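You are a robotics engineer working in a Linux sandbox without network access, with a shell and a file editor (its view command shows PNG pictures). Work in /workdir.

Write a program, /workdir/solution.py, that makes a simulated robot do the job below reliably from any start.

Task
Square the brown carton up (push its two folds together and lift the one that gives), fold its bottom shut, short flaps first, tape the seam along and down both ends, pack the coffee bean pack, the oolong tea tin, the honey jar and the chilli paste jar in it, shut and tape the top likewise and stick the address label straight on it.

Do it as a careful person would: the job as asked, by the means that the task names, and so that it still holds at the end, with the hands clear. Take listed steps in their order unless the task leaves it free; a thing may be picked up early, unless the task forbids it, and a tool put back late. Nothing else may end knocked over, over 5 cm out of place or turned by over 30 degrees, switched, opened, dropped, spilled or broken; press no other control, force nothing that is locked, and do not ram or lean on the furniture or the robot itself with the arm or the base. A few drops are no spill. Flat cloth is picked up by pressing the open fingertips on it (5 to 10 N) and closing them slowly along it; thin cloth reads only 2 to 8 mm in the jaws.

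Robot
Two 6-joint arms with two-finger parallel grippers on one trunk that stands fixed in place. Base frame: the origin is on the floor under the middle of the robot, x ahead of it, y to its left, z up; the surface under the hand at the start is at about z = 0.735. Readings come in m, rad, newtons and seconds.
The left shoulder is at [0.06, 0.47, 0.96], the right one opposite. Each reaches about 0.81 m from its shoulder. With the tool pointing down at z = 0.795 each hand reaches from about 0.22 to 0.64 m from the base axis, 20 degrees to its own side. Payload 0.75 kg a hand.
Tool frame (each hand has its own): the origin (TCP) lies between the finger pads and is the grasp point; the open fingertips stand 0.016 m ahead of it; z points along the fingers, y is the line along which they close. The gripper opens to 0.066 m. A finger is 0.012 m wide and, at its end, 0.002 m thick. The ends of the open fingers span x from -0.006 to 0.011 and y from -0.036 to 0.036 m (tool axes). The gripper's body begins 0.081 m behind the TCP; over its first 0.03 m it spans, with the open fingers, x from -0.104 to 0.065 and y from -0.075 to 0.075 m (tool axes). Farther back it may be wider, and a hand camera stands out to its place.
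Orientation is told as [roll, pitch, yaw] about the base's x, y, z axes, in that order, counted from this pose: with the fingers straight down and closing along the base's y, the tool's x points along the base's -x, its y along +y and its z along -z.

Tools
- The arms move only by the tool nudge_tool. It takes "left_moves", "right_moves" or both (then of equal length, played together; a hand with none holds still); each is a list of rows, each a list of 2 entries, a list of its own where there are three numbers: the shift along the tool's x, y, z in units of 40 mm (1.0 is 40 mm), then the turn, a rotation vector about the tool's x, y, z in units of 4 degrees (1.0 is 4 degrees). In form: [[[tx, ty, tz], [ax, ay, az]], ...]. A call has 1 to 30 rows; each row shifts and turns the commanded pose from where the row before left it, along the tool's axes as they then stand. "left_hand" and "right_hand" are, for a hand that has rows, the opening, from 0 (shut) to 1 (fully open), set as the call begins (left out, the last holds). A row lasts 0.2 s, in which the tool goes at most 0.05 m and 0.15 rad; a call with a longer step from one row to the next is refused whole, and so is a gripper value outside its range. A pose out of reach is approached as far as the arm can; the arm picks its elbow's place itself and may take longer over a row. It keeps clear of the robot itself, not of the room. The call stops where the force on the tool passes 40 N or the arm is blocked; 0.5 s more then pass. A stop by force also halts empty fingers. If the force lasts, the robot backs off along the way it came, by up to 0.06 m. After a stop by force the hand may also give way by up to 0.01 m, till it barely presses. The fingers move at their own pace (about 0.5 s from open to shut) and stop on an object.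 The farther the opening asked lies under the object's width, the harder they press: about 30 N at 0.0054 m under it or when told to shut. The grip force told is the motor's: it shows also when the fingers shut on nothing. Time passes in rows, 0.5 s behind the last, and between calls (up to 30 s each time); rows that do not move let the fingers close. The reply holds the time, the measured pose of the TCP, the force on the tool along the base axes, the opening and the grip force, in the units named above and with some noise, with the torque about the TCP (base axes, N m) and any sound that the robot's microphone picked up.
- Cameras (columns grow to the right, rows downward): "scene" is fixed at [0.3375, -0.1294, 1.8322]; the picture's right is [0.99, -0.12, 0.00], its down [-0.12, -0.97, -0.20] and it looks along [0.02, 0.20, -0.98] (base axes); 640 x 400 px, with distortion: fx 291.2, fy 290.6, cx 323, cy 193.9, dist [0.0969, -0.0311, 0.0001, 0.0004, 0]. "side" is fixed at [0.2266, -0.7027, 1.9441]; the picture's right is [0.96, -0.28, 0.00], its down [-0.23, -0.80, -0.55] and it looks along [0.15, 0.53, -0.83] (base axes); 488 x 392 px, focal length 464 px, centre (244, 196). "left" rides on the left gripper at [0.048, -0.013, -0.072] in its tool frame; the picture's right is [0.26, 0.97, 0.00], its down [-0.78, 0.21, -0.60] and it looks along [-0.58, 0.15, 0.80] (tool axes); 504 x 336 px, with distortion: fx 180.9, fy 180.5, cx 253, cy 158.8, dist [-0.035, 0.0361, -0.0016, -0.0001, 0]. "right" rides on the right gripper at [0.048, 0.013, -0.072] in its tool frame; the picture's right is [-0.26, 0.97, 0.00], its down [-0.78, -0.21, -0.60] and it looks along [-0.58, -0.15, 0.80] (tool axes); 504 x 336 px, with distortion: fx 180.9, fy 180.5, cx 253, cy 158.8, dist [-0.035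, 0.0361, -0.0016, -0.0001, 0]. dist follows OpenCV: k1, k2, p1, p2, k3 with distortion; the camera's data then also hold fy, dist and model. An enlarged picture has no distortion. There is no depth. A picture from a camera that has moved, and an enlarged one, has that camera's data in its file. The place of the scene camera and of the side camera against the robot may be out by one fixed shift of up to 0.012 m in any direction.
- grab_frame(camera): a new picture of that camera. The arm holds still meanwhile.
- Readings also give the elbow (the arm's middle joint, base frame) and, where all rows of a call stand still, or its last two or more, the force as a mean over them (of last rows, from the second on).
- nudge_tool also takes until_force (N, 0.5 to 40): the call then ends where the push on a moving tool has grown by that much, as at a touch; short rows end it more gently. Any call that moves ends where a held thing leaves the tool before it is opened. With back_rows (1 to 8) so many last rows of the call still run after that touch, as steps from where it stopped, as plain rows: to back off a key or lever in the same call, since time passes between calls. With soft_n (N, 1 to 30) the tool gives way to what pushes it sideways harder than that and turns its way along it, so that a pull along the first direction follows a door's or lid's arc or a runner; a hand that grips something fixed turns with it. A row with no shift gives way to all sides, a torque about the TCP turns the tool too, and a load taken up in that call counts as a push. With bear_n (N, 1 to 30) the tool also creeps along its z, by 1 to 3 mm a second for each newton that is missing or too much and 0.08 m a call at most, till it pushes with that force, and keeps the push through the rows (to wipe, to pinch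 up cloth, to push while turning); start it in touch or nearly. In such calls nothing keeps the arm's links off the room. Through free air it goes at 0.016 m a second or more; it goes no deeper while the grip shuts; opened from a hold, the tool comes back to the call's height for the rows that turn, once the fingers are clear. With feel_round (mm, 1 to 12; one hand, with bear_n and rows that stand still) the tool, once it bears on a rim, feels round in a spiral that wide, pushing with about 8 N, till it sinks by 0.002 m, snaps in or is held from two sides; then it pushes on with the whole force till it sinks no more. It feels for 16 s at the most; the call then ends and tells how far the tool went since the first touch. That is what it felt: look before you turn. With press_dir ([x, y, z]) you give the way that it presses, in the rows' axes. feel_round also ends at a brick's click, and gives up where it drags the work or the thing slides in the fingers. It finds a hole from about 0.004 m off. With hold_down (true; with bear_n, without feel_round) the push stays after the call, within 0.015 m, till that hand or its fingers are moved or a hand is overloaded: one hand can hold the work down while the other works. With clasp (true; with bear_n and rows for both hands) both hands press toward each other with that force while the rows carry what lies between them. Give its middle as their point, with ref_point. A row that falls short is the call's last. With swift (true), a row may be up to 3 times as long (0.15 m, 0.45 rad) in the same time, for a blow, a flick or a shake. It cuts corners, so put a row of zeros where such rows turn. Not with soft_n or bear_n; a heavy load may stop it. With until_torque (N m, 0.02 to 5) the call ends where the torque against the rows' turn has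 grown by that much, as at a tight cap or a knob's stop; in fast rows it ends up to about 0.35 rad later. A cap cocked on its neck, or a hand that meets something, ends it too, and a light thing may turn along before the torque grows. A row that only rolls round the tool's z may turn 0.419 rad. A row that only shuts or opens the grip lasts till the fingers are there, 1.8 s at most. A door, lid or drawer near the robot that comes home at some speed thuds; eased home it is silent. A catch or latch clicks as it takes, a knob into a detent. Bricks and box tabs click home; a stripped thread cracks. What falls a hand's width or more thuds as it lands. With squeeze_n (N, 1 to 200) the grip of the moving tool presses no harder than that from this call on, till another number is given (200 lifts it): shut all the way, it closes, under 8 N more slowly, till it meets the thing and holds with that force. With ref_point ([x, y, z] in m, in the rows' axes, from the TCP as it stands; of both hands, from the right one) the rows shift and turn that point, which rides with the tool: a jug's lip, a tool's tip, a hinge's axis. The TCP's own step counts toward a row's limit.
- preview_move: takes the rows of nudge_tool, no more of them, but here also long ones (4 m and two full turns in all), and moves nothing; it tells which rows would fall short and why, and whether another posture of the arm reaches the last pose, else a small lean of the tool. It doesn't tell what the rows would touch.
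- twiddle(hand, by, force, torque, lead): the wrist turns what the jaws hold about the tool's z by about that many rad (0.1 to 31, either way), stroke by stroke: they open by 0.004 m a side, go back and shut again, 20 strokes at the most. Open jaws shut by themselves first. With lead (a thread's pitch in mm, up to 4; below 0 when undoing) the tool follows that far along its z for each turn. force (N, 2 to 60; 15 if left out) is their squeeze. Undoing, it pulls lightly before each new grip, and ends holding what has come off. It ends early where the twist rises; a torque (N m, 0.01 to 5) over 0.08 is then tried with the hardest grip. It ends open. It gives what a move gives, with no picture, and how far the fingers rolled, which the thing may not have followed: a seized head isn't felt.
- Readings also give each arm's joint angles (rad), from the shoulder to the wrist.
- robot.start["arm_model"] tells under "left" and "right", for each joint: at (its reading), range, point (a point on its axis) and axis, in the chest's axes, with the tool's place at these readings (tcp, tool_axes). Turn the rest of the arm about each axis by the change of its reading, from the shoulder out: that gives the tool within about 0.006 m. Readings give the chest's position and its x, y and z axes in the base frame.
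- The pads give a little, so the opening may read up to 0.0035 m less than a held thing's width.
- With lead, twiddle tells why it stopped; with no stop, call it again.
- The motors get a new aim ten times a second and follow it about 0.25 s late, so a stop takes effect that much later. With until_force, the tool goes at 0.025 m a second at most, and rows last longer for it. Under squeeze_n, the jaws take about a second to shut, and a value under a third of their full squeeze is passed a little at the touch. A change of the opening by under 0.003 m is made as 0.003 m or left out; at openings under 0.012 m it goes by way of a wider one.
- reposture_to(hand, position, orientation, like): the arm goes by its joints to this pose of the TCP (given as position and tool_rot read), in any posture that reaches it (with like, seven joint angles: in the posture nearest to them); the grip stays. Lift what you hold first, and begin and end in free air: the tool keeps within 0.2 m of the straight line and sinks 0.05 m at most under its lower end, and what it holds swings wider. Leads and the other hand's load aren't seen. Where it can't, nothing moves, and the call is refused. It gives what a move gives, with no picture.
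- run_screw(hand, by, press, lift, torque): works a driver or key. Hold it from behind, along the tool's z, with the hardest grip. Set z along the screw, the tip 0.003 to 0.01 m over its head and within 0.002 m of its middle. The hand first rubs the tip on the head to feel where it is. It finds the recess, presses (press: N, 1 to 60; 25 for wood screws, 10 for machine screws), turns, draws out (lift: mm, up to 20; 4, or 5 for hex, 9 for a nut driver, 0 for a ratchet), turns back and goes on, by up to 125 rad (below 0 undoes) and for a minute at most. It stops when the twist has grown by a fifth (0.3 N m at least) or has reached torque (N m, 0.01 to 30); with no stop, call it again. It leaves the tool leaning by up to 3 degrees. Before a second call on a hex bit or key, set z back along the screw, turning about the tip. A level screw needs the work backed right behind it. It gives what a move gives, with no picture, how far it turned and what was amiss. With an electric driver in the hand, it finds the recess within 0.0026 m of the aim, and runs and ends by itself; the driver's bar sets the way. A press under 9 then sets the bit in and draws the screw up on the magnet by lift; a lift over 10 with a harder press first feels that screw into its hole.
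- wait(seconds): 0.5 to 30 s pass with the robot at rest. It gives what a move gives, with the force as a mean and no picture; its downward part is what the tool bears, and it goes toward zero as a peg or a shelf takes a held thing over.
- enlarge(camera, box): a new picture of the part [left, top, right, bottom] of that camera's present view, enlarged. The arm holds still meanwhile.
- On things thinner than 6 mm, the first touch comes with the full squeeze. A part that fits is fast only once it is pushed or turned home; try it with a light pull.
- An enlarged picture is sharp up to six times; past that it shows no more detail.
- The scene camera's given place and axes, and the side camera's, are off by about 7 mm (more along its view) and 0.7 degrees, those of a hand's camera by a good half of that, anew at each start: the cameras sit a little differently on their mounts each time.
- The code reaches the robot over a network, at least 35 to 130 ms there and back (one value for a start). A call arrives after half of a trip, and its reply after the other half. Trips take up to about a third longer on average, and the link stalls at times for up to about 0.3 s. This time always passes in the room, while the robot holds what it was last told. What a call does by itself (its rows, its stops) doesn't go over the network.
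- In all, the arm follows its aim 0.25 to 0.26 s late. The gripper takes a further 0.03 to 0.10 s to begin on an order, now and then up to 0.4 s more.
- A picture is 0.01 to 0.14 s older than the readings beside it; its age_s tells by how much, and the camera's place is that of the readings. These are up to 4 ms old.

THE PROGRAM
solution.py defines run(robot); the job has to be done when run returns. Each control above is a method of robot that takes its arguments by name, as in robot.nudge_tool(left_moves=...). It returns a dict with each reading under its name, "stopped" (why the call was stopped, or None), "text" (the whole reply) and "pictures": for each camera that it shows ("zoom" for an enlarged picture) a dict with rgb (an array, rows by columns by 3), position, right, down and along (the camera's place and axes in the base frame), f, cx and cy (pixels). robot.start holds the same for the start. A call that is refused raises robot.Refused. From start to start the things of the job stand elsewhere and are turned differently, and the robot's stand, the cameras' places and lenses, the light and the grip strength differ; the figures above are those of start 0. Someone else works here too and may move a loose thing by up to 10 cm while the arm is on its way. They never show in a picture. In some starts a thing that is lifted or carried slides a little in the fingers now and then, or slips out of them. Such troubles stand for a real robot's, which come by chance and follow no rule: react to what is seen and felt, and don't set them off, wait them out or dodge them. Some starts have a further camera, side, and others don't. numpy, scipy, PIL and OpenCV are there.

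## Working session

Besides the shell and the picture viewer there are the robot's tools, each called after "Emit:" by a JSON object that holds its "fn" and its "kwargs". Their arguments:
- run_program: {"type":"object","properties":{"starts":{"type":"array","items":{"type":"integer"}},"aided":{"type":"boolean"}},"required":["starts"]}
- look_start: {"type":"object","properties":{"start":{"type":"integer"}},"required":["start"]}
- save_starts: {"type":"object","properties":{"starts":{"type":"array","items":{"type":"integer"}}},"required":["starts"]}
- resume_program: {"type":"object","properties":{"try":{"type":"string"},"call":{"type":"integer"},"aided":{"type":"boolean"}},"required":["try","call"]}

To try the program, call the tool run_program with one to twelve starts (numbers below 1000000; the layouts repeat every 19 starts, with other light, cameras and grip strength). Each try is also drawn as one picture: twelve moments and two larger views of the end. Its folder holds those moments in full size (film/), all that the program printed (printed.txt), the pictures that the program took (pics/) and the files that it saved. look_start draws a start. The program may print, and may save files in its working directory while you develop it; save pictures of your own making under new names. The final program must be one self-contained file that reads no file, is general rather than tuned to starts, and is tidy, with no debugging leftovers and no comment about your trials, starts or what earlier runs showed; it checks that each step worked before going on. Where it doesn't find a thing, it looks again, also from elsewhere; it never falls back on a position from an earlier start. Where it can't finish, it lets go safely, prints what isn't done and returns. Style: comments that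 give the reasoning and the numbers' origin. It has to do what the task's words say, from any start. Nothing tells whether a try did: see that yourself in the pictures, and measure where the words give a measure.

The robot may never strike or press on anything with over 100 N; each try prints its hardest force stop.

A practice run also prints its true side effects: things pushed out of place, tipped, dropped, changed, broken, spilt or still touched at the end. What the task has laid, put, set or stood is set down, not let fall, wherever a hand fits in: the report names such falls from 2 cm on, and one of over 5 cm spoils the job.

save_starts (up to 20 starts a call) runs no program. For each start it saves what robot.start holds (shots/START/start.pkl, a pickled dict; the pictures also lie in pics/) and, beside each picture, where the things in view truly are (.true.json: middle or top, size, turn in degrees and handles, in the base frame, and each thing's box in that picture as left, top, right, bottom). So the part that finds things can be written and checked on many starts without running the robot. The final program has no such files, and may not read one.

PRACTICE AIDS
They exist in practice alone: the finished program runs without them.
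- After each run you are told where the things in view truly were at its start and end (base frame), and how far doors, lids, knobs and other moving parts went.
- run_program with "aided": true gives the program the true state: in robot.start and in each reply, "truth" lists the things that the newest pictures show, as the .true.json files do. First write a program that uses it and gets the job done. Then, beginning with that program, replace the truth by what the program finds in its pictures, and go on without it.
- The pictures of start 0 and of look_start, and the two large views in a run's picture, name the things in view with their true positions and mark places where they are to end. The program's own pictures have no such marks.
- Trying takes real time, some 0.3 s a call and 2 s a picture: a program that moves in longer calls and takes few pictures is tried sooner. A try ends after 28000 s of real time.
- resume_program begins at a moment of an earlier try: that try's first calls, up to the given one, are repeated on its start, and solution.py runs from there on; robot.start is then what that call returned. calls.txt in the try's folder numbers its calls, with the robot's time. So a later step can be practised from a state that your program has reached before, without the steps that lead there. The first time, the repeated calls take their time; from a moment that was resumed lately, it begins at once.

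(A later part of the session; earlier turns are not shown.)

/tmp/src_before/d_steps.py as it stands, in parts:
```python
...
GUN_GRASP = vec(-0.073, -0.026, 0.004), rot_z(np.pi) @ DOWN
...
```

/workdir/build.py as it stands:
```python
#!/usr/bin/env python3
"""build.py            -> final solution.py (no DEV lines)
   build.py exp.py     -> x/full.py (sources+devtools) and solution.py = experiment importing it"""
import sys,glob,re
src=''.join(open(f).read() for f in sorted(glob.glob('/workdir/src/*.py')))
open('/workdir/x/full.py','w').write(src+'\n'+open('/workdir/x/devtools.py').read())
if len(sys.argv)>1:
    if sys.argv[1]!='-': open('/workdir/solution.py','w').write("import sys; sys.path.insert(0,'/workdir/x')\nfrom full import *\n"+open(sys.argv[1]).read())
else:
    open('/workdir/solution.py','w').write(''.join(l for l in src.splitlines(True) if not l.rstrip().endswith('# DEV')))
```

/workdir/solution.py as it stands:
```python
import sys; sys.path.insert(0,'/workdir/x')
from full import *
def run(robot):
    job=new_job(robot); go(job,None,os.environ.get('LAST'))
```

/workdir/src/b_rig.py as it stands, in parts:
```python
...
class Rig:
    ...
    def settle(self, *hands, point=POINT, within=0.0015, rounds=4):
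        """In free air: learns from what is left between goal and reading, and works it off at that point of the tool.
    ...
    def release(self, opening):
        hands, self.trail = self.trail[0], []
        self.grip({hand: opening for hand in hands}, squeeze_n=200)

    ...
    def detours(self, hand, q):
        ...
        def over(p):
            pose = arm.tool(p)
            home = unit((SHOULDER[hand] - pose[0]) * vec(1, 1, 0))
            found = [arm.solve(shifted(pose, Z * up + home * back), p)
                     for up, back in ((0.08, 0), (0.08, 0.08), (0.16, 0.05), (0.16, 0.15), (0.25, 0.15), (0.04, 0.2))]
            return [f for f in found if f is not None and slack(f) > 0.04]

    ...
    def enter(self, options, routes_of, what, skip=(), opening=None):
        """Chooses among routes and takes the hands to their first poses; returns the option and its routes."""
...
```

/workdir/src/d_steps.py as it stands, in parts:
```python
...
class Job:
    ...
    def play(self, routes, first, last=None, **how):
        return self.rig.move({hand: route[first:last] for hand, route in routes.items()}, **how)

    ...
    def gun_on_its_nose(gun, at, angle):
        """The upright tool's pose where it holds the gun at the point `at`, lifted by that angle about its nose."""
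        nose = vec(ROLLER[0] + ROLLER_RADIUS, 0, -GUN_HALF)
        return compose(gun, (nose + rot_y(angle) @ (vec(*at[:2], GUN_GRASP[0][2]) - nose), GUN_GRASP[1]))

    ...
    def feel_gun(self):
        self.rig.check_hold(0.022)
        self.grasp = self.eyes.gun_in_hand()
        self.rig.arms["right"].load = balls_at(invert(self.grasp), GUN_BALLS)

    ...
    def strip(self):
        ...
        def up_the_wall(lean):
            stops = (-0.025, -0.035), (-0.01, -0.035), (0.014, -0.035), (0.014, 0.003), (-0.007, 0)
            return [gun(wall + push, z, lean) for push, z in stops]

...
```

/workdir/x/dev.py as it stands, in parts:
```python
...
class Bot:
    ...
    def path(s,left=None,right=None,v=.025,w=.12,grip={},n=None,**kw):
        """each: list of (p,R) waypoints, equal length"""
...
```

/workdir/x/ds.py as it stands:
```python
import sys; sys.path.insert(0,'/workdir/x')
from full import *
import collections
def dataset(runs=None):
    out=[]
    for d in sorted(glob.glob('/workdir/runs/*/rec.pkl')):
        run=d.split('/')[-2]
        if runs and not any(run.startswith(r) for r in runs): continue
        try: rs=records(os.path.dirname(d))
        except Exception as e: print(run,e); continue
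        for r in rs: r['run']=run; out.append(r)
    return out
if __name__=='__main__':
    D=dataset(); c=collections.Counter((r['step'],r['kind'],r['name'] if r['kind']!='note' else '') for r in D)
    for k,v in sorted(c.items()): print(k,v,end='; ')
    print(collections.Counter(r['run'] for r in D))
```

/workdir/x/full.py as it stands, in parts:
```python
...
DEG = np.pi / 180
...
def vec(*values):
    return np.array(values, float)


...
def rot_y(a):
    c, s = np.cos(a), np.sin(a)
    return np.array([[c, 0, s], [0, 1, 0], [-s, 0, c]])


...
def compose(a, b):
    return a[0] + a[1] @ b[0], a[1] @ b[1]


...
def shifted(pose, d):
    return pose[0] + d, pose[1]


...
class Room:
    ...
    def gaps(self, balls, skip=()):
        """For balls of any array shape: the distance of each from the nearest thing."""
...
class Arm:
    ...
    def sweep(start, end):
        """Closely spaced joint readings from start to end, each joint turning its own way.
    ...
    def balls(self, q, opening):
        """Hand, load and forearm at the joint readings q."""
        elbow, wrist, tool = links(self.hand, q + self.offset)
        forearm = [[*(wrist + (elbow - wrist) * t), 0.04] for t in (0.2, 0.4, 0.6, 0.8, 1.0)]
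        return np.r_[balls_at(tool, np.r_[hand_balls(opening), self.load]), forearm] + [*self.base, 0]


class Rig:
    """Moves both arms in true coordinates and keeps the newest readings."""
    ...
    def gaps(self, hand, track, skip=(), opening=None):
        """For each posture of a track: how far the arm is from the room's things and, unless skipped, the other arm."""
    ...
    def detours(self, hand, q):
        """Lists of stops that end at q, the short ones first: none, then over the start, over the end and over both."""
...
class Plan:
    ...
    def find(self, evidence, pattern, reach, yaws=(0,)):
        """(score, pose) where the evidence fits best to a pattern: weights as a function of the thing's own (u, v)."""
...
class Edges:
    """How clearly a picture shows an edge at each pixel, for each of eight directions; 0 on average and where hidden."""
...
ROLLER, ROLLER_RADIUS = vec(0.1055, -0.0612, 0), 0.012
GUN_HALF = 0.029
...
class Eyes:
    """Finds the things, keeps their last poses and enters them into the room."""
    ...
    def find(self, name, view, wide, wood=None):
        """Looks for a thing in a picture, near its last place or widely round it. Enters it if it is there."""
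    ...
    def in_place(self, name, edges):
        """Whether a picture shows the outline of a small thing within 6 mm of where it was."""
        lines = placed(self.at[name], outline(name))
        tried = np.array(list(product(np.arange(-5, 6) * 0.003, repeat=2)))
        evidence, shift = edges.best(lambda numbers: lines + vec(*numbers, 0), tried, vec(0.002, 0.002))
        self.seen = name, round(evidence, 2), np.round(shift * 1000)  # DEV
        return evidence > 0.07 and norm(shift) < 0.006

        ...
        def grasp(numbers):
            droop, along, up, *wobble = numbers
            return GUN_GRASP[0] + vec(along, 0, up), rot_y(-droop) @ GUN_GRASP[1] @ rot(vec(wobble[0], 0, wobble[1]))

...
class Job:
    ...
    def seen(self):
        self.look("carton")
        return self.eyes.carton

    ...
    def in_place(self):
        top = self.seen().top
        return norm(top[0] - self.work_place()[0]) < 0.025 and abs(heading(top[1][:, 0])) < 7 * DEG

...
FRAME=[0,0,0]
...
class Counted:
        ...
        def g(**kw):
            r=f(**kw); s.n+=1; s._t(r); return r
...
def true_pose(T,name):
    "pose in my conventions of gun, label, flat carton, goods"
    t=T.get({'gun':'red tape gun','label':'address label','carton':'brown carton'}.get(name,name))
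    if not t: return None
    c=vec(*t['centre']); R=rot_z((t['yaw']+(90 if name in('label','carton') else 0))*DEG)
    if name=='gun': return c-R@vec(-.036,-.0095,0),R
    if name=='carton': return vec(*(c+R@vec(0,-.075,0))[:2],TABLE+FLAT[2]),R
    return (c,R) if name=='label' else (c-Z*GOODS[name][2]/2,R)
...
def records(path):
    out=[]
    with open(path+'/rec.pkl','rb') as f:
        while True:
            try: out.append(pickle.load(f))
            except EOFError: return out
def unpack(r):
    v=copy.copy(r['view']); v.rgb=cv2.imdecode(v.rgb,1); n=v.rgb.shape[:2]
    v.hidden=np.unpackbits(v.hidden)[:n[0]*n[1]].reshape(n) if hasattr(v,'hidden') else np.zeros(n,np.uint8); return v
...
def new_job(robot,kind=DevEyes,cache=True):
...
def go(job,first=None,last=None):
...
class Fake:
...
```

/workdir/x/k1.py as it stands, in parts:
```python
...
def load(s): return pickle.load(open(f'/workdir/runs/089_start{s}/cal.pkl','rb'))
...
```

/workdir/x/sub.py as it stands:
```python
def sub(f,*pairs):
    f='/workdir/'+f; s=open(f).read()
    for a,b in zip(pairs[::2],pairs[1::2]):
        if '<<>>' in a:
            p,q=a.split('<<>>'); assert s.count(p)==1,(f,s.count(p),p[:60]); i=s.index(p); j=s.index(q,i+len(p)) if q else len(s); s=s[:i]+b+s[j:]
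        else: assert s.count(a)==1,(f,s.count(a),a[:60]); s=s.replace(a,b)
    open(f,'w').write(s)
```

```bash
cd /workdir && cat > x/t3.py <<'EOF'
import sys; sys.path.insert(0,'/workdir/x')
from ds import *
import full
# finders, in_place and the real eyes' find() on recorded looks of run 100
for run in ['100_start1','100_start3','100_start16']:
    rs=records('/workdir/runs/'+run); job,n,FRAME[:]=pickle.load(open(f'/workdir/runs/{run}/ck_ready.pkl','rb')); e=job.eyes
    print(run,collections.Counter((r['kind'],r['name']) for r in rs if r['kind']!='note'))
    for r in rs:
        if r['kind']=='hand' or r['kind']=='look' and r['name']!='carton':
            v=unpack(r); name=r['name']; t=true_pose(r['T'],name)
            E=Eyes.__new__(Eyes); E.at={name:t or r['at'][name]}
            t0=time.time(); ok=E.in_place(name,Edges(v)); out=f"{r['kind']} {name} {ok} {E.seen[1:]} {time.time()-t0:.1f}s"
            if r['kind']=='look':
                t0=time.time(); s,p=Eyes.FINDERS[name]([v],r['wood'],E.at[name][0],(.18,.18) if name=='gun' else (.08,.08)); out+=f' find {s:.2f} {np.round((p[0]-E.at[name][0])*1000)} {time.time()-t0:.1f}s'
            E.at[name]=shifted(E.at[name],vec(.02,.02,0)); ok=E.in_place(name,Edges(v)); out+=f' | off {ok} {E.seen[1:]}'
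            print('  ',out)
EOF
python3 x/t3.py 2>&1 | cut -c1-200
```

```text
100_start1 Counter({('look', 'carton'): 16, ('moved', 'carton'): 8, ('look', 'gun'): 1, ('moved', 'gun'): 1, ('hand', 'gun'): 1, ('gun', 'gun'): 1})
   look gun True (0.29, array([-0., -2.])) 0.3s find 0.92 [0. 0. 0.] 0.1s | off False (0.13, array([-22.,  -1.]))
   hand gun True (0.3, array([-1.,  1.])) 0.3s | off False (0.14, array([15., -2.]))
100_start3 Counter({('look', 'carton'): 42, ('moved', 'carton'): 23, ('gun', 'gun'): 9, ('look', 'gun'): 3, ('moved', 'gun'): 3, ('hand', 'gun'): 3, ('look', 'coffee bean pack'): 1, ('moved', 'coffee 
   look gun True (0.3, array([ 2., -1.])) 0.3s find 0.63 [-0.  0.  0.] 0.1s | off False (0.1, array([  2., -17.]))
   hand gun True (0.31, array([-1.,  1.])) 0.3s | off False (0.13, array([ -3., -13.]))
   look gun True (0.21, array([-3.,  4.])) 0.3s find 0.43 [-5.  6.  0.] 0.1s | off False (0.07, array([-12.,   1.]))
   hand gun True (0.31, array([-1.,  1.])) 0.3s | off False (0.13, array([14., -1.]))
   look coffee bean pack False (0.13, array([-12., -14.])) 0.3s find 0.43 [-57. -58.   0.] 0.1s | off False (0.08, array([-14.,   4.]))
   hand coffee bean pack True (0.16, array([-2.,  2.])) 0.3s | off False (0.13, array([-8., 16.]))
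   look chilli paste jar True (0.13, array([ 1., -0.])) 0.3s find 0.19 [0. 0. 0.] 0.1s | off False (0.11, array([12., -3.]))
   hand chilli paste jar True (0.22, array([0., 2.])) 0.3s | off False (0.22, array([-19., -18.]))
   look honey jar True (0.26, array([-1., -1.])) 0.3s find 0.90 [-1. -1.  0.] 0.1s | off False (0.08, array([ 6., 16.]))
   hand honey jar True (0.23, array([-0.,  1.])) 0.3s | off False (0.14, array([15.,  6.]))
   look oolong tea tin False (0.08, array([ -6., -20.])) 0.3s find 0.00 [-34. -59.   0.] 0.1s | off False (0.1, array([-5.,  8.]))
   hand oolong tea tin True (0.19, array([-1.,  2.])) 0.3s | off False (0.19, array([-21., -18.]))
   look gun False (0.3, array([-1., 10.])) 0.3s find 0.24 [-3. 11.  0.] 0.1s | off False (0.3, array([-21., -10.]))
   hand gun True (0.31, array([-1.,  1.])) 0.3s | off False (0.12, array([13.,  1.]))
100_start16 Counter({('look', 'carton'): 18, ('moved', 'carton'): 9, ('gun', 'gun'): 2, ('look', 'gun'): 1, ('moved', 'gun'): 1, ('hand', 'gun'): 1})
   look gun True (0.3, array([ 1., -4.])) 0.3s find 0.75 [-0. -2.  0.] 0.1s | off False (0.08, array([-9., -7.]))
   hand gun True (0.29, array([-1.,  0.])) 0.3s | off False (0.11, array([ -2., -17.]))
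```

```bash
cd /workdir && grep -B6 -A2 MISHAP /tmp/dry/16/log.txt | head -24 | cut -c1-200; grep -B6 -A1 MISHAP /tmp/dry/18/log.txt | head -12 | cut -c1-200
```

```text
   CHOICE fold the far flap 1.0 (-110, -1)
STEP tape2a
   CHOICE move the carton 1.0 (55, (1, 1))
   CHOICE hold the flaps 1.0 (55, 1)
   CHOICE take the tape gun 1.0 0
   CHOICE tape 1.0 (-56)
   !! MISHAP tape2a the right arm finds no free way
   CHOICE park 1.0 0.8
   CHOICE park 1.0 0.8
   CHOICE hold the flaps 1.0 (55, 1)
   CHOICE take the tape gun 1.0 0
   CHOICE tape 1.0 (-56)
   !! MISHAP tape2a the right arm finds no free way
   CHOICE park 1.0 0.8
   CHOICE park 1.0 0.8
   CHOICE hold the flaps 1.0 (55, 1)
   CHOICE take the tape gun 1.0 0
   CHOICE tape 1.0 (-56)
   !! MISHAP tape2a the right arm finds no free way
   CHOICE park 1.0 0.8
   CHOICE park 1.0 0.8
   CHOICE move the carton 1.0 (55, (1, 1))
   CHOICE move the carton 1.0 (55, (1, 1))
STEP tape2b
   CHOICE hold the flaps 1.0 (55, 1)
   CHOICE take the tape gun 1.0 0
   CHOICE tape 1.0 (-56)
   !! MISHAP tape2b the right arm finds no free way
   CHOICE park 1.0 0.8
   CHOICE park 1.0 0.8
   CHOICE hold the flaps 1.0 (55, 1)
   CHOICE take the tape gun 1.0 0
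   CHOICE tape 1.0 (-56)
```

```bash
cd /workdir && cat > x/t4.py <<'EOF'
import sys,os; os.environ['DRY']='1'; os.environ['PHI']='46'; sys.path.insert(0,'/workdir/x')
import full
from full import *
os.makedirs('/tmp/t4',exist_ok=True); os.chdir('/tmp/t4')
f=Fake(int(sys.argv[1])); job=new_job(f); rig=job.rig
_tr=Rig.travel
def tr(s,hand,q,skip=()):
    try: _tr(s,hand,q,skip)
    except Trouble:
        arm=s.arms[hand]; print('FAIL from',arm.goal,'to',q,'ends',s.gaps(hand,[arm.goal,q],skip))
        for stops in s.detours(hand,q)[:14]:
            T=[p for a,b in zip([arm.goal]+stops,stops) for p in arm.sweep(a,b)]
            B=np.array([arm.balls(p,.02) for p in T]); g={n:s.room.gaps(B,[k for k in s.room.things if k!=n]) for n in s.room.things}
            print(len(stops),len(T),' '.join(f'{n[:6]} {v.min()*1000:.0f}@{v.min(1).argmin()} b{v.min(0).argmin()}' for n,v in g.items() if v.min()<.02),'all',np.round(s.gaps(hand,T,skip).min()*1000))
        raise SystemExit
Rig.travel=tr
go(job)
EOF
./build.py - && (python3 x/t4.py 16 & python3 x/t4.py 18 > /tmp/o18; wait; cat /tmp/o18) 2>&1 | cut -c1-200
```

```text
FAIL from [ 0.6275  0.4007  1.493  -0.      1.2479 -2.5244] to [ 0.4672  0.2114  2.5935 -0.3016 -0.8321  1.24  ] ends [0.0288 0.0146]
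1 43 table -83@26 b32 label -38@25 b22 all -83.0
2 47 table -62@32 b32 label -61@23 b31 all -62.0
2 46 table -65@31 b32 label -35@25 b31 all -65.0
2 49 table -48@35 b32 label -42@26 b32 all -48.0
2 50 table -5@29 b32 carton 19@47 b32 label -48@24 b32 all -48.0
2 50 table -42@37 b32 label -56@27 b32 all -56.0
2 51 table -28@39 b32 label -47@31 b32 all -47.0
2 52 table -61@36 b32 label -55@37 b21 all -61.0
2 71 carton 5@67 b32 label 13@2 b31 all 5.0
3 53 table 14@32 b32 carton 19@50 b32 label -55@29 b32 all -55.0
2 54 table 12@30 b32 label -59@27 b32 all -59.0
3 55 carton 19@52 b32 label -34@34 b32 all -34.0
3 57 carton 19@54 b32 label -10@37 b32 all -10.0
3 60 table 2@38 b32 carton 19@57 b32 label -35@35 b31 all -35.0
FAIL from [ 0.7016  0.4425  1.4253  0.      1.2738 -2.4241] to [ 0.5761  0.2344  2.5426 -0.1711 -0.7963  1.199 ] ends [0.0334 0.0143]
1 40 table -83@24 b32 label -25@16 b31 all -83.0
2 44 table -60@30 b32 label -53@20 b31 all -60.0
2 43 table -64@29 b32 label -20@20 b32 all -64.0
2 46 table -45@32 b32 label -33@22 b32 all -45.0
2 47 table -11@25 b32 label -43@20 b32 all -43.0
2 47 table -39@34 b32 label -56@25 b32 all -56.0
2 49 table -24@37 b32 label -33@27 b32 all -33.0
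2 50 table -60@34 b32 label -51@34 b21 all -60.0
2 63 carton 5@59 b32 label 14@62 b23 all 5.0
3 52 table 10@31 b32 label -53@26 b32 all -53.0
2 49 table 3@26 b32 label -58@19 b32 all -58.0
3 53 label -33@32 b32 all -33.0
3 56 label -4@35 b32 all -4.0
3 56 table -2@35 b32 label -39@31 b31 all -39.0
```

```bash
cd /workdir && python3 - <<'EOF'
import sys; sys.path.insert(0,'x')
from sub import sub
sub('src/b_rig.py','(0.16, 0.15), (0.25, 0.15), (0.04, 0.2))]','(0.16, 0.15), (0.25, 0.05), (0.25, 0.15), (0.04, 0.2))]')
EOF
./build.py e1.py && PHI=46 ./dry 16 18 0 6 && grep -h "WHY\|MISHAP" /tmp/dry/{16,18,0,6}/log.txt | cut -c1-200 | head
```

```text
layout 18 sim 1055 s cpu 15 s tape 0.99; tape 0.99; pack the chilli paste jar 0.69; pack the honey jar 0.96; tape 0.74
trying to tape2a: the right arm finds no free way
trying to tape2a: the right arm finds no free way
TROUBLE tape2a could not tape2a
layout 16 sim 926 s cpu 16 s open the carton out 0.81; pack the chilli paste jar 0.64; pack the honey jar 0.96
layout 0 sim 1050 s cpu 12 s pack the chilli paste jar 0.64; pack the honey jar 0.96
trying to tape2a: there is no room or reach to put the tape gun back
WHY put the tape gun back -9.02 0 | right no track [-9, -9]
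trying to tape2b: there is no room or reach to put the tape gun back
layout 6 sim 1042 s cpu 15 s slide the flat carton 0.87; open the carton out 0.5; tape 0.86; put the tape gun back -0.4 None; tape 0.86; put the tape gun back -0.4 None; carry the carton 0.49; pack the chilli paste jar 0.69; pack the honey jar 0.96; fold the near flap 0.96; put the tape gun back -0.4 None; put the tape gun back -0.4 None
   !! MISHAP tape2a the right arm finds no free way
   !! MISHAP tape2a the right arm finds no free way
   !! MISHAP tape2a the right arm finds no free way
WHY put the tape gun back -9.02 0 | right no track [-9, -9]
   !! MISHAP tape1a there is no room or reach to put the tape gun back
WHY put the tape gun back -9.02 0 | right no track [-9, -9]
   !! MISHAP tape1b there is no room or reach to put the tape gun back
WHY put the tape gun back -9.02 0 | right no track [-9, -9]
   !! MISHAP tape2a there is no room or reach to put the tape gun back
WHY put the tape gun back -9.02 0 | right no track [-9, -9]
```

```bash
cd /workdir && python3 - <<'EOF'
import sys; sys.path.insert(0,'x')
from sub import sub
sub('src/d_steps.py','    def gun_on_its_nose(<<>>    def take_gun','''    def gun_on_its_nose(gun, at, angle, tilt=0.0):
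        """The pose of the tool, upright but for a tilt, where it holds the gun at the point `at`, lifted about its nose."""
        nose = vec(ROLLER[0] + ROLLER_RADIUS, 0, -GUN_HALF)
        return compose(gun, (nose + rot_y(angle) @ (vec(*at[:2], GUN_GRASP[0][2]) - nose), rot_y(-tilt) @ GUN_GRASP[1]))

''','        down = partial(self.gun_on_its_nose, self.gun_home)<<>>        rig.release(0.04)','''
        def way_down(tilt):
            droop = np.arctan2(self.grasp[1][0, 2], -self.grasp[1][2, 2])
            tilt = min(tilt * DEG, droop)
            arc = [self.gun_on_its_nose(self.gun_home, self.grasp[0], (droop - tilt) * t, tilt) for t in (1, 0.75, 0.5, 0.25, 0)]
            return {"right": [shifted(arc[0], Z * 0.045), *arc[:-1], shifted(arc[-1], Z * 0.006), shifted(arc[-1], -Z * 0.002)]}

        tilt, _ = rig.enter((24, 12, 0), way_down, "put the tape gun back", ("table",))
        rig.settle("right", rounds=3)
        self.feel_gun()
        self.play(way_down(tilt), 1, -1, step=0.01)
        self.play(way_down(tilt), -1, step=0.004)
''')
EOF
sed -i 's/for stops in s.detours(hand,q)\[:14\]:/for stops in sorted(s.detours(hand,q),key=lambda st:-np.sort(s.gaps(hand,[p for a,b in zip([arm.goal]+st,st) for p in arm.sweep(a,b)],skip))[:4].sum())[:6]:/' x/t4.py
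./build.py e1.py && python3 x/t4.py 16 | cut -c1-200; PHI=46 ./dry 6
```

```text
FAIL from [ 0.6275  0.4007  1.493  -0.      1.2479 -2.5244] to [ 0.4672  0.2114  2.5935 -0.3016 -0.8321  1.24  ] ends [0.0288 0.0146]
2 71 carton 5@67 b32 label 13@2 b31 all 5.0
3 74 carton 5@70 b32 label 14@0 b32 all 5.0
3 77 carton 5@73 b32 label 15@76 b23 all 5.0
3 71 carton 5@67 b32 label 15@70 b23 all 5.0
3 73 carton 5@69 b32 label 15@72 b23 all 5.0
3 78 carton 5@74 b32 label 15@77 b23 all 5.0
layout 6 sim 1076 s cpu 15 s slide the flat carton 0.87; open the carton out 0.5; tape 0.86; tape 0.86; carry the carton 0.49; pack the chilli paste jar 0.69; pack the honey jar 0.96; fold the near flap 0.96
```

```bash
cd /workdir && python3 - <<'EOF'
import sys; sys.path.insert(0,'x')
from sub import sub
sub('src/d_steps.py','stops = (-0.025, -0.035), (-0.01, -0.035),','stops = (-0.035, 0.005), (-0.01, -0.035),')
EOF
./build.py e1.py && PHI=46 ./dry 16 18 0 6 && PHI=24 ./dry 2 9 3 7 1 8
```

```text
layout 18 sim 1026 s cpu 13 s tape 0.99; tape 0.99; pack the chilli paste jar 0.69; pack the honey jar 0.96
layout 16 sim 1043 s cpu 14 s open the carton out 0.81; pack the chilli paste jar 0.64; pack the honey jar 0.96
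layout 0 sim 1008 s cpu 11 s pack the chilli paste jar 0.64; pack the honey jar 0.96
layout 6 sim 1077 s cpu 15 s slide the flat carton 0.87; open the carton out 0.5; tape 0.86; tape 0.86; carry the carton 0.49; pack the chilli paste jar 0.69; pack the honey jar 0.96; fold the near flap 0.96
layout 9 sim 1016 s cpu 11 s stand the carton up 0.71; take the tape gun 0.66 0; take the tape gun 0.66 0; pack the coffee bean pack 0.98; pack the chilli paste jar 0.52; pack the honey jar 0.95; take the tape gun 0.66 0; take the tape gun 0.66 0; lay the label on 0.88
layout 2 sim 1094 s cpu 13 s squeeze the folds 0.95; open the carton out -0.02; move the carton 0.9; take the far flap 0.8; pack the coffee bean pack 0.88; pack the chilli paste jar 0.52; pack the honey jar 0.95
layout 7 sim 1007 s cpu 10 s pack the chilli paste jar 0.69; pack the honey jar 0.96
layout 3 sim 1092 s cpu 13 s open the carton out 0.48; take the far flap 0.8; lay the carton down 0.63 30; carry the carton 0.74; pack the coffee bean pack 0.88; pack the chilli paste jar 0.52; pack the honey jar 0.95
layout 1 sim 1008 s cpu 10 s pack the chilli paste jar 0.64; pack the honey jar 0.96
layout 8 sim 1077 s cpu 13 s squeeze the folds 0.92; take the tape gun 0.72 0; take the tape gun 0.72 0; carry the carton 0.61; pack the chilli paste jar 0.69; pack the honey jar 0.96; take the tape gun 0.72 0; take the tape gun 0.72 0; take the label 0.84; lay the label on 0.51
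```

Emit:
{"fn": "run_program", "kwargs": {"starts": [0,1,2,3,6,7,9,16], "aided": true}}

```text
start 0: the program ran to its end; ended at 1314 s after 770 calls; force stops 0; side effects: none; picture: runs/101_start0/film.png
truly, at the start (base frame, m): brown carton middle [0.418, 0.085, 0.737], turned -91.0 degrees; coffee bean pack middle [0.379, 0.392, 0.779], turned 102.0 degrees; brown carton inside top [0.373, 0.085, 0.813], turned -91.0 degrees; oolong tea tin middle [0.36, 0.48, 0.776], turned 102.0 degrees; honey jar middle [0.467, 0.41, 0.771], turned 102.0 degrees; chilli paste jar middle [0.448, 0.498, 0.765], turned 102.0 degrees; address label middle [0.444, -0.406, 0.81], turned -90.0 degrees; flat produce tray middle [0.413, 0.445, 0.742], turned 102.0 degrees; brown carton back bottom flap middle [0.327, -0.064, 0.746], turned to 0.0 degrees (shut 90.0, open 0.0); brown carton front bottom flap middle [0.329, 0.086, 0.737], turned to 0.0 degrees (shut 90.0, open 0.0); brown carton back wall middle [0.416, -0.065, 0.746], turned to 178.0 degrees (shut 90.0, open 0.0); brown carton left bottom flap middle [0.334, 0.121, 0.743], turned to 0.0 degrees (shut 90.0, open 0.0); brown carton left wall middle [0.419, 0.12, 0.743], turned to 2.0 degrees (shut 90.0, open 0.0); brown carton back top flap middle [0.504, -0.067, 0.746], turned to 0.0 degrees (shut 90.0, open 0.0); brown carton front top flap middle [0.507, 0.083, 0.737], turned to 0.0 degrees (shut 90.0, open 0.0); brown carton left top flap middle [0.504, 0.118, 0.743], turned to 0.0 degrees (shut 90.0, open 0.0)
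truly, at the end (base frame, m): brown carton middle [0.482, 0.015, 0.787], turned -94.0 degrees; coffee bean pack middle [0.41, 0.111, 0.781], turned -5.0 degrees; brown carton inside top [0.406, 0.02, 0.743], turned -94.0 degrees; oolong tea tin middle [0.403, -0.055, 0.778], turned -81.0 degrees; honey jar middle [0.405, 0.011, 0.769], turned 164.0 degrees; chilli paste jar middle [0.408, 0.065, 0.767], turned -142.0 degrees; address label middle [0.371, 0.015, 0.84], turned -5.0 degrees
truly, parts that move: brown carton back bottom flap turns from 90 (shut) to 0 (open) degrees: 0 at the start, -2.2 to 90.3 on the way, 90 at the end; brown carton front bottom flap turns from 90 (shut) to 0 (open) degrees: 0 at the start, -0.7 to 90.3 on the way, 90 at the end; brown carton back wall turns from 90 (shut) to 0 (open) degrees: 178 at the start, 45 to 178 on the way, 90 at the end; brown carton left bottom flap turns from 90 (shut) to 0 (open) degrees: 0 at the start, -0.9 to 90 on the way, 89.7 at the end; brown carton left wall turns from 90 (shut) to 0 (open) degrees: 2 at the start, 2 to 135 on the way, 90 at the end; brown carton back top flap turns from 90 (shut) to 0 (open) degrees: 0 at the start, -58.8 to 90.3 on the way, 90.2 at the end; brown carton front top flap turns from 90 (shut) to 0 (open) degrees: 0 at the start, -58.7 to 90.3 on the way, 90 at the end; brown carton left top flap turns from 90 (shut) to 0 (open) degrees: 0 at the start, -45.2 to 91.3 on the way, 89.9 at the end

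start 1: the program ran to its end; ended at 1398 s after 791 calls; force stops 0; side effects: none; picture: runs/101_start1/film.png
truly, at the start (base frame, m): brown carton middle [0.374, 0.029, 0.737], turned -87.0 degrees; coffee bean pack middle [0.33, 0.372, 0.779], turned 70.0 degrees; brown carton inside top [0.329, 0.027, 0.813], turned -87.0 degrees; oolong tea tin middle [0.362, 0.456, 0.776], turned 70.0 degrees; honey jar middle [0.414, 0.34, 0.771], turned 70.0 degrees; chilli paste jar middle [0.446, 0.424, 0.765], turned 70.0 degrees; address label middle [0.394, -0.456, 0.81], turned -90.0 degrees; brown carton left bottom flap middle [0.288, 0.06, 0.743], turned to 0.0 degrees (shut 90.0, open 0.0); brown carton front bottom flap middle [0.285, 0.025, 0.737], turned to 0.0 degrees (shut 90.0, open 0.0); flat produce tray middle [0.388, 0.398, 0.742], turned 70.0 degrees; brown carton left wall middle [0.372, 0.064, 0.743], turned to 2.0 degrees (shut 90.0, open 0.0); brown carton back bottom flap middle [0.292, -0.125, 0.746], turned to 0.0 degrees (shut 90.0, open 0.0); brown carton back wall middle [0.381, -0.121, 0.746], turned to 178.0 degrees (shut 90.0, open 0.0); brown carton left top flap middle [0.457, 0.068, 0.743], turned to 0.0 degrees (shut 90.0, open 0.0); brown carton right wall middle [0.382, -0.156, 0.739], turned to 2.0 degrees (shut 90.0, open 0.0); brown carton front top flap middle [0.463, 0.033, 0.737], turned to 0.0 degrees (shut 90.0, open 0.0)
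truly, at the end (base frame, m): brown carton middle [0.489, 0.02, 0.787], turned -90.0 degrees; coffee bean pack middle [0.414, 0.109, 0.781], turned 0.0 degrees; brown carton inside top [0.412, 0.019, 0.743], turned -90.0 degrees; oolong tea tin middle [0.412, -0.059, 0.778], turned -110.0 degrees; honey jar middle [0.413, 0.006, 0.769], turned -52.0 degrees; chilli paste jar middle [0.411, 0.062, 0.767], turned -171.0 degrees; address label middle [0.378, 0.007, 0.84], turned 4.0 degrees
truly, parts that move: brown carton left bottom flap turns from 90 (shut) to 0 (open) degrees: 0 at the start, -0.4 to 92.7 on the way, 89.7 at the end; brown carton front bottom flap turns from 90 (shut) to 0 (open) degrees: 0 at the start, -1.2 to 90.3 on the way, 90 at the end; brown carton left wall turns from 90 (shut) to 0 (open) degrees: 2 at the start, 2 to 135 on the way, 89.1 at the end; brown carton back bottom flap turns from 90 (shut) to 0 (open) degrees: 0 at the start, -0.2 to 90.3 on the way, 90 at the end; brown carton back wall turns from 90 (shut) to 0 (open) degrees: 178 at the start, 45 to 178 on the way, 90.9 at the end; brown carton left top flap turns from 90 (shut) to 0 (open) degrees: 0 at the start, -45.2 to 91.5 on the way, 89.9 at the end; brown carton right wall turns from 90 (shut) to 0 (open) degrees: 2 at the start, 2 to 135 on the way, 89.1 at the end; brown carton front top flap turns from 90 (shut) to 0 (open) degrees: 0 at the start, -55.7 to 90.3 on the way, 90.2 at the end

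start 2: the program ran to its end; ended at 175 s after 96 calls; force stops 0; side effects: none; picture: runs/101_start2/film.png
truly, at the start (base frame, m): brown carton middle [0.421, 0.072, 0.737], turned -95.0 degrees; coffee bean pack middle [0.436, 0.263, 0.779], turned 171.0 degrees; brown carton inside top [0.377, 0.076, 0.813], turned -95.0 degrees; oolong tea tin middle [0.347, 0.278, 0.776], turned 171.0 degrees; honey jar middle [0.451, 0.352, 0.771], turned 171.0 degrees; chilli paste jar middle [0.362, 0.367, 0.765], turned 171.0 degrees; address label middle [0.444, -0.406, 0.81], turned -90.0 degrees; brown carton back bottom flap middle [0.319, -0.069, 0.746], turned to 0.0 degrees (shut 90.0, open 0.0); brown carton back wall middle [0.408, -0.077, 0.746], turned to 178.0 degrees (shut 90.0, open 0.0); brown carton front bottom flap middle [0.333, 0.08, 0.737], turned to 0.0 degrees (shut 90.0, open 0.0); brown carton back top flap middle [0.496, -0.086, 0.746], turned to 0.0 degrees (shut 90.0, open 0.0); brown carton left bottom flap middle [0.34, 0.115, 0.743], turned to 0.0 degrees (shut 90.0, open 0.0); brown carton left wall middle [0.425, 0.107, 0.743], turned to 2.0 degrees (shut 90.0, open 0.0); brown carton front top flap middle [0.51, 0.064, 0.737], turned to 0.0 degrees (shut 90.0, open 0.0); brown carton left top flap middle [0.509, 0.099, 0.743], turned to 0.0 degrees (shut 90.0, open 0.0); red tape gun middle [0.455, -0.261, 0.764], turned 1.0 degrees
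truly, at the end (base frame, m): brown carton middle [0.345, 0.08, 0.737], turned -79.0 degrees; coffee bean pack middle [0.436, 0.263, 0.779], turned 171.0 degrees; brown carton inside top [0.302, 0.071, 0.813], turned -79.0 degrees; oolong tea tin middle [0.347, 0.278, 0.776], turned 171.0 degrees; honey jar middle [0.451, 0.352, 0.771], turned 171.0 degrees; chilli paste jar middle [0.362, 0.367, 0.765], turned 171.0 degrees; address label middle [0.444, -0.406, 0.81], turned -90.0 degrees
truly, parts that move: brown carton back bottom flap turns from 90 (shut) to 0 (open) degrees: 0 at the start, 0 to 0 on the way, 0 at the end; brown carton back wall turns from 90 (shut) to 0 (open) degrees: 178 at the start, 100.7 to 178 on the way, 154.7 at the end; brown carton front bottom flap turns from 90 (shut) to 0 (open) degrees: 0 at the start, 0 to 0.3 on the way, 0.3 at the end; brown carton back top flap turns from 90 (shut) to 0 (open) degrees: 0 at the start, 0 to 0 on the way, 0 at the end; brown carton left bottom flap turns from 90 (shut) to 0 (open) degrees: 0 at the start, 0 to 2.2 on the way, 1.1 at the end; brown carton left wall turns from 90 (shut) to 0 (open) degrees: 2 at the start, 2 to 79.3 on the way, 25.3 at the end; brown carton front top flap turns from 90 (shut) to 0 (open) degrees: 0 at the start, 0 to 0 on the way, 0 at the end; brown carton left top flap turns from 90 (shut) to 0 (open) degrees: 0 at the start, 0 to 0 on the way, 0 at the end
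trying to square: a hand has met something
trying to square: there is no room or reach to open the carton out
trying to square: there is no room or reach to open the carton out
trying to square: there is no room or reach to open the carton out
trying to square: there is no room or reach to open the carton out
trying to square: there is no room or reach to open the carton out

start 3: the program ran to its end; ended at 1445 s after 813 calls; force stops 2, the hardest at 66 N; side effects: none; picture: runs/101_start3/film.png
truly, at the start (base frame, m): brown carton middle [0.373, 0.016, 0.737], turned -91.0 degrees; coffee bean pack middle [0.516, 0.232, 0.779], turned -172.0 degrees; brown carton inside top [0.329, 0.017, 0.813], turned -91.0 degrees; oolong tea tin middle [0.427, 0.219, 0.776], turned -172.0 degrees; honey jar middle [0.503, 0.321, 0.771], turned -172.0 degrees; chilli paste jar middle [0.414, 0.308, 0.765], turned -172.0 degrees; address label middle [0.394, -0.456, 0.81], turned -90.0 degrees; brown carton back wall middle [0.37, -0.133, 0.746], turned to 178.0 degrees (shut 90.0, open 0.0); brown carton back bottom flap middle [0.282, -0.132, 0.746], turned to 0.0 degrees (shut 90.0, open 0.0); brown carton left wall middle [0.374, 0.051, 0.743], turned to 2.0 degrees (shut 90.0, open 0.0); brown carton front bottom flap middle [0.285, 0.018, 0.737], turned to 0.0 degrees (shut 90.0, open 0.0); brown carton back top flap middle [0.459, -0.135, 0.746], turned to 0.0 degrees (shut 90.0, open 0.0); brown carton left bottom flap middle [0.289, 0.053, 0.743], turned to 0.0 degrees (shut 90.0, open 0.0); brown carton front top flap middle [0.462, 0.015, 0.737], turned to 0.0 degrees (shut 90.0, open 0.0); brown carton left top flap middle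 [0.459, 0.05, 0.743], turned to 0.0 degrees (shut 90.0, open 0.0); flat produce tray middle [0.465, 0.27, 0.742], turned -172.0 degrees
truly, at the end (base frame, m): brown carton middle [0.484, 0.024, 0.787], turned -89.0 degrees; coffee bean pack middle [0.407, 0.113, 0.781], turned 1.0 degrees; brown carton inside top [0.408, 0.022, 0.743], turned -89.0 degrees; oolong tea tin middle [0.411, -0.052, 0.778], turned -110.0 degrees; honey jar middle [0.406, 0.015, 0.769], turned -52.0 degrees; chilli paste jar middle [0.408, 0.067, 0.767], turned 9.0 degrees; address label middle [0.373, 0.013, 0.84], turned 3.0 degrees
truly, parts that move: brown carton back wall turns from 90 (shut) to 0 (open) degrees: 178 at the start, 45 to 178 on the way, 89.8 at the end; brown carton back bottom flap turns from 90 (shut) to 0 (open) degrees: 0 at the start, 0 to 90.3 on the way, 90 at the end; brown carton left wall turns from 90 (shut) to 0 (open) degrees: 2 at the start, 2 to 135 on the way, 90.2 at the end; brown carton front bottom flap turns from 90 (shut) to 0 (open) degrees: 0 at the start, 0 to 90.3 on the way, 90 at the end; brown carton back top flap turns from 90 (shut) to 0 (open) degrees: 0 at the start, -55.8 to 90.3 on the way, 90.2 at the end; brown carton left bottom flap turns from 90 (shut) to 0 (open) degrees: 0 at the start, -9.7 to 90.4 on the way, 89.7 at the end; brown carton front top flap turns from 90 (shut) to 0 (open) degrees: 0 at the start, -59.5 to 90.3 on the way, 90.2 at the end; brown carton left top flap turns from 90 (shut) to 0 (open) degrees: 0 at the start, -44.6 to 91.3 on the way, 89.9 at the end
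trying to label: a hand has met something

start 6: the program ran to its end; ended at 102 s after 58 calls; force stops 0; side effects: none; picture: runs/101_start6/film.png
truly, at the start (base frame, m): brown carton middle [0.445, 0.229, 0.737], turned -90.0 degrees; coffee bean pack middle [0.482, 0.45, 0.779], turned -158.0 degrees; brown carton inside top [0.4, 0.229, 0.813], turned -90.0 degrees; oolong tea tin middle [0.399, 0.417, 0.776], turned -158.0 degrees; honey jar middle [0.449, 0.533, 0.771], turned -158.0 degrees; chilli paste jar middle [0.366, 0.5, 0.765], turned -158.0 degrees; address label middle [0.444, -0.256, 0.81], turned -90.0 degrees; flat produce tray middle [0.424, 0.475, 0.742], turned -158.0 degrees; label feeder middle [0.47, -0.256, 0.772], turned -90.0 degrees; brown carton left bottom flap middle [0.36, 0.264, 0.743], turned to 0.0 degrees (shut 90.0, open 0.0); brown carton left wall middle [0.445, 0.264, 0.743], turned to 2.0 degrees (shut 90.0, open 0.0); brown carton front bottom flap middle [0.356, 0.229, 0.737], turned to 0.0 degrees (shut 90.0, open 0.0); brown carton left top flap middle [0.53, 0.264, 0.743], turned to 0.0 degrees (shut 90.0, open 0.0)
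truly, at the end (base frame, m): brown carton middle [0.39, 0.215, 0.737], turned -79.0 degrees; coffee bean pack middle [0.482, 0.45, 0.779], turned -158.0 degrees; brown carton inside top [0.347, 0.207, 0.813], turned -79.0 degrees; oolong tea tin middle [0.399, 0.417, 0.776], turned -158.0 degrees; honey jar middle [0.449, 0.533, 0.771], turned -158.0 degrees; chilli paste jar middle [0.366, 0.5, 0.765], turned -158.0 degrees; address label middle [0.444, -0.256, 0.81], turned -90.0 degrees
truly, parts that move: brown carton left bottom flap turns from 90 (shut) to 0 (open) degrees: 0 at the start, 0 to 0 on the way, 0 at the end; brown carton left wall turns from 90 (shut) to 0 (open) degrees: 2 at the start, 2 to 58.3 on the way, 19 at the end; brown carton front bottom flap turns from 90 (shut) to 0 (open) degrees: 0 at the start, 0 to 0 on the way, 0 at the end; brown carton left top flap turns from 90 (shut) to 0 (open) degrees: 0 at the start, 0 to 0 on the way, 0 at the end; brown carton front top flap turns from 90 (shut) to 0 (open) degrees: 0 at the start, 0 to 0 on the way, 0 at the end; brown carton back wall turns from 90 (shut) to 0 (open) degrees: 178 at the start, 121.7 to 178 on the way, 161 at the end; brown carton back bottom flap turns from 90 (shut) to 0 (open) degrees: 0 at the start, 0 to 0 on the way, 0 at the end; brown carton back top flap turns from 90 (shut) to 0 (open) degrees: 0 at the start, 0 to 0 on the way, 0 at the end
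trying to square: there is no room or reach to open the carton out
trying to square: there is no room or reach to open the carton out
trying to square: there is no room or reach to open the carton out
trying to square: there is no room or reach to open the carton out
trying to square: there is no room or reach to open the carton out
trying to square: there is no room or reach to open the carton out

start 7: the program ran to its end; ended at 736 s after 442 calls; force stops 0; side effects: none; picture: runs/101_start7/film.png
truly, at the start (base frame, m): brown carton middle [0.361, 0.13, 0.737], turned -91.0 degrees; coffee bean pack middle [0.369, 0.528, 0.779], turned -28.0 degrees; brown carton inside top [0.316, 0.131, 0.813], turned -91.0 degrees; oolong tea tin middle [0.449, 0.486, 0.776], turned -28.0 degrees; honey jar middle [0.327, 0.449, 0.771], turned -28.0 degrees; chilli paste jar middle [0.406, 0.406, 0.765], turned -28.0 degrees; address label middle [0.394, -0.356, 0.81], turned -90.0 degrees; label feeder middle [0.42, -0.356, 0.772], turned -90.0 degrees; red tape gun middle [0.419, -0.195, 0.764], turned 4.0 degrees; flat produce tray middle [0.388, 0.467, 0.742], turned -28.0 degrees; brown carton left bottom flap middle [0.276, 0.166, 0.743], turned to 0.0 degrees (shut 90.0, open 0.0); brown carton left wall middle [0.361, 0.165, 0.743], turned to 2.0 degrees (shut 90.0, open 0.0); brown carton front bottom flap middle [0.272, 0.131, 0.737], turned to 0.0 degrees (shut 90.0, open 0.0)
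truly, at the end (base frame, m): brown carton middle [0.313, 0.047, 0.787], turned 86.0 degrees; coffee bean pack middle [0.369, 0.528, 0.779], turned -28.0 degrees; brown carton inside top [0.39, 0.041, 0.743], turned 86.0 degrees; oolong tea tin middle [0.449, 0.486, 0.776], turned -28.0 degrees; honey jar middle [0.327, 0.449, 0.771], turned -28.0 degrees; chilli paste jar middle [0.406, 0.406, 0.765], turned -28.0 degrees; address label middle [0.394, -0.356, 0.81], turned -90.0 degrees
truly, parts that move: brown carton left bottom flap turns from 90 (shut) to 0 (open) degrees: 0 at the start, -1 to 90.2 on the way, 89.8 at the end; brown carton left wall turns from 90 (shut) to 0 (open) degrees: 2 at the start, 2 to 135 on the way, 89.6 at the end; brown carton front bottom flap turns from 90 (shut) to 0 (open) degrees: 0 at the start, -0.2 to 90.3 on the way, 90.1 at the end; brown carton left top flap turns from 90 (shut) to 0 (open) degrees: 0 at the start, -45 to 0.6 on the way, -31 at the end; brown carton front top flap turns from 90 (shut) to 0 (open) degrees: 0 at the start, -56.4 to 2.5 on the way, -26 at the end; brown carton back wall turns from 90 (shut) to 0 (open) degrees: 178 at the start, 45 to 178 on the way, 90.4 at the end; brown carton back bottom flap turns from 90 (shut) to 0 (open) degrees: 0 at the start, -0.7 to 90.3 on the way, 90.1 at the end; brown carton back top flap turns from 90 (shut) to 0 (open) degrees: 0 at the start, -56.4 to 1.8 on the way, -26.2 at the end
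trying to coffee: the fingers do not hold what they should
trying to coffee: the fingers do not hold what they should
trying to coffee: the fingers do not hold what they should

start 9: the program ran to its end; ended at 626 s after 353 calls; force stops 0; side effects: none; picture: runs/101_start9/film.png
truly, at the start (base frame, m): brown carton middle [0.475, 0.043, 0.737], turned -84.0 degrees; coffee bean pack middle [0.486, 0.291, 0.779], turned 117.0 degrees; brown carton inside top [0.431, 0.038, 0.813], turned -84.0 degrees; oolong tea tin middle [0.445, 0.371, 0.776], turned 117.0 degrees; honey jar middle [0.566, 0.332, 0.771], turned 117.0 degrees; chilli paste jar middle [0.525, 0.412, 0.765], turned 117.0 degrees; address label middle [0.494, -0.456, 0.81], turned -90.0 degrees; flat produce tray middle [0.505, 0.351, 0.742], turned 117.0 degrees; brown carton left bottom flap middle [0.387, 0.069, 0.743], turned to 0.0 degrees (shut 90.0, open 0.0); brown carton left wall middle [0.472, 0.078, 0.743], turned to 2.0 degrees (shut 90.0, open 0.0); brown carton back bottom flap middle [0.402, -0.116, 0.746], turned to 0.0 degrees (shut 90.0, open 0.0); brown carton left top flap middle [0.556, 0.086, 0.743], turned to 0.0 degrees (shut 90.0, open 0.0); brown carton front bottom flap middle [0.387, 0.034, 0.737], turned to 0.0 degrees (shut 90.0, open 0.0); brown carton front top flap middle [0.564, 0.052, 0.737], turned to 0.0 degrees (shut 90.0, open 0.0); brown carton back wall middle [0.491, -0.106, 0.746], turned to 178.0 degrees (shut 90.0, open 0.0); brown carton back top flap middle [0.579, -0.097, 0.746], turned to 0.0 degrees (shut 90.0, open 0.0)
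truly, at the end (base frame, m): brown carton middle [0.328, -0.009, 0.874], turned 22.0 degrees; coffee bean pack middle [0.488, 0.291, 0.779], turned 118.0 degrees; brown carton inside top [0.284, 0.055, 0.915], turned 22.0 degrees; oolong tea tin middle [0.446, 0.371, 0.776], turned 118.0 degrees; honey jar middle [0.568, 0.333, 0.771], turned 118.0 degrees; chilli paste jar middle [0.525, 0.413, 0.765], turned 118.0 degrees; address label middle [0.494, -0.456, 0.81], turned -90.0 degrees; brown carton right wall middle [0.395, 0.101, 0.917], turned to 89.8 degrees (shut 90.0, open 0.0); brown carton right bottom flap middle [0.346, 0.08, 0.945], turned to 89.8 degrees (shut 90.0, open 0.0); brown carton back bottom flap middle [0.267, 0.09, 0.921], turned to 90.1 degrees (shut 90.0, open 0.0); brown carton back wall middle [0.271, 0.133, 0.874], turned to 90.2 degrees (shut 90.0, open 0.0); brown carton right top flap middle [0.425, 0.113, 0.838], turned to 0.3 degrees (shut 90.0, open 0.0); brown carton front bottom flap middle [0.296, 0.019, 0.92], turned to 90.1 degrees (shut 90.0, open 0.0); brown carton front top flap middle [0.364, -0.012, 0.795], turned to -25.2 degrees (shut 90.0, open 0.0); brown carton back top flap middle [0.302, 0.145, 0.792], turned to 1.3 degrees (shut 90.0, open 0.0); brown carton left bottom flap middle [0.22, 0.03, 0.889], turned to 89.8 degrees (shut 90.0, open 0.0)
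truly, parts that move: brown carton left bottom flap turns from 90 (shut) to 0 (open) degrees: 0 at the start, -12.8 to 98.3 on the way, 89.8 at the end; brown carton left wall turns from 90 (shut) to 0 (open) degrees: 2 at the start, 2 to 135 on the way, 89.8 at the end; brown carton back bottom flap turns from 90 (shut) to 0 (open) degrees: 0 at the start, -4.1 to 90.3 on the way, 90.1 at the end; brown carton left top flap turns from 90 (shut) to 0 (open) degrees: 0 at the start, -20.2 to 0 on the way, -4.9 at the end; brown carton front bottom flap turns from 90 (shut) to 0 (open) degrees: 0 at the start, -6.1 to 90.3 on the way, 90.1 at the end; brown carton front top flap turns from 90 (shut) to 0 (open) degrees: 0 at the start, -55.6 to 2.2 on the way, -25.2 at the end; brown carton back wall turns from 90 (shut) to 0 (open) degrees: 178 at the start, 45 to 178 on the way, 90.2 at the end; brown carton back top flap turns from 90 (shut) to 0 (open) degrees: 0 at the start, -0.8 to 4.1 on the way, 1.3 at the end
trying to long1: a hand has met something

start 16: the program ran to its end; ended at 1376 s after 756 calls; force stops 0; side effects: none; picture: runs/101_start16/film.png
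truly, at the start (base frame, m): brown carton middle [0.42, 0.117, 0.737], turned -93.0 degrees; coffee bean pack middle [0.439, 0.409, 0.779], turned 16.0 degrees; brown carton inside top [0.375, 0.12, 0.813], turned -93.0 degrees; oolong tea tin middle [0.526, 0.434, 0.776], turned 16.0 degrees; honey jar middle [0.464, 0.322, 0.771], turned 16.0 degrees; chilli paste jar middle [0.551, 0.347, 0.765], turned 16.0 degrees; address label middle [0.444, -0.356, 0.81], turned -90.0 degrees; brown carton back bottom flap middle [0.323, -0.027, 0.746], turned to 0.0 degrees (shut 90.0, open 0.0); brown carton left bottom flap middle [0.337, 0.157, 0.743], turned to 0.0 degrees (shut 90.0, open 0.0); brown carton back wall middle [0.412, -0.032, 0.746], turned to 178.0 degrees (shut 90.0, open 0.0); brown carton left wall middle [0.422, 0.153, 0.743], turned to 2.0 degrees (shut 90.0, open 0.0); brown carton front bottom flap middle [0.331, 0.122, 0.737], turned to 0.0 degrees (shut 90.0, open 0.0); flat produce tray middle [0.495, 0.378, 0.742], turned 16.0 degrees; brown carton left top flap middle [0.506, 0.148, 0.743], turned to 0.0 degrees (shut 90.0, open 0.0); brown carton back top flap middle [0.5, -0.037, 0.746], turned to 0.0 degrees (shut 90.0, open 0.0); brown carton front top flap middle [0.508, 0.113, 0.737], turned to 0.0 degrees (shut 90.0, open 0.0)
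truly, at the end (base frame, m): brown carton middle [0.48, 0.047, 0.787], turned -92.0 degrees; coffee bean pack middle [0.411, 0.142, 0.781], turned 178.0 degrees; brown carton inside top [0.403, 0.05, 0.743], turned -92.0 degrees; oolong tea tin middle [0.404, -0.027, 0.778], turned -164.0 degrees; honey jar middle [0.405, 0.04, 0.769], turned -158.0 degrees; chilli paste jar middle [0.409, 0.093, 0.767], turned -166.0 degrees; address label middle [0.37, 0.049, 0.84], turned -2.0 degrees
truly, parts that move: brown carton back bottom flap turns from 90 (shut) to 0 (open) degrees: 0 at the start, -5.9 to 90.3 on the way, 90 at the end; brown carton left bottom flap turns from 90 (shut) to 0 (open) degrees: 0 at the start, -0.7 to 90 on the way, 89.7 at the end; brown carton back wall turns from 90 (shut) to 0 (open) degrees: 178 at the start, 45 to 178 on the way, 90.2 at the end; brown carton left wall turns from 90 (shut) to 0 (open) degrees: 2 at the start, 2 to 135 on the way, 89.8 at the end; brown carton front bottom flap turns from 90 (shut) to 0 (open) degrees: 0 at the start, -3.6 to 90.3 on the way, 90 at the end; brown carton left top flap turns from 90 (shut) to 0 (open) degrees: 0 at the start, -45.3 to 91 on the way, 89.9 at the end; brown carton back top flap turns from 90 (shut) to 0 (open) degrees: 0 at the start, -55.1 to 90.3 on the way, 90.2 at the end; brown carton front top flap turns from 90 (shut) to 0 (open) degrees: 0 at the start, -56.5 to 90.3 on the way, 90.1 at the end
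```

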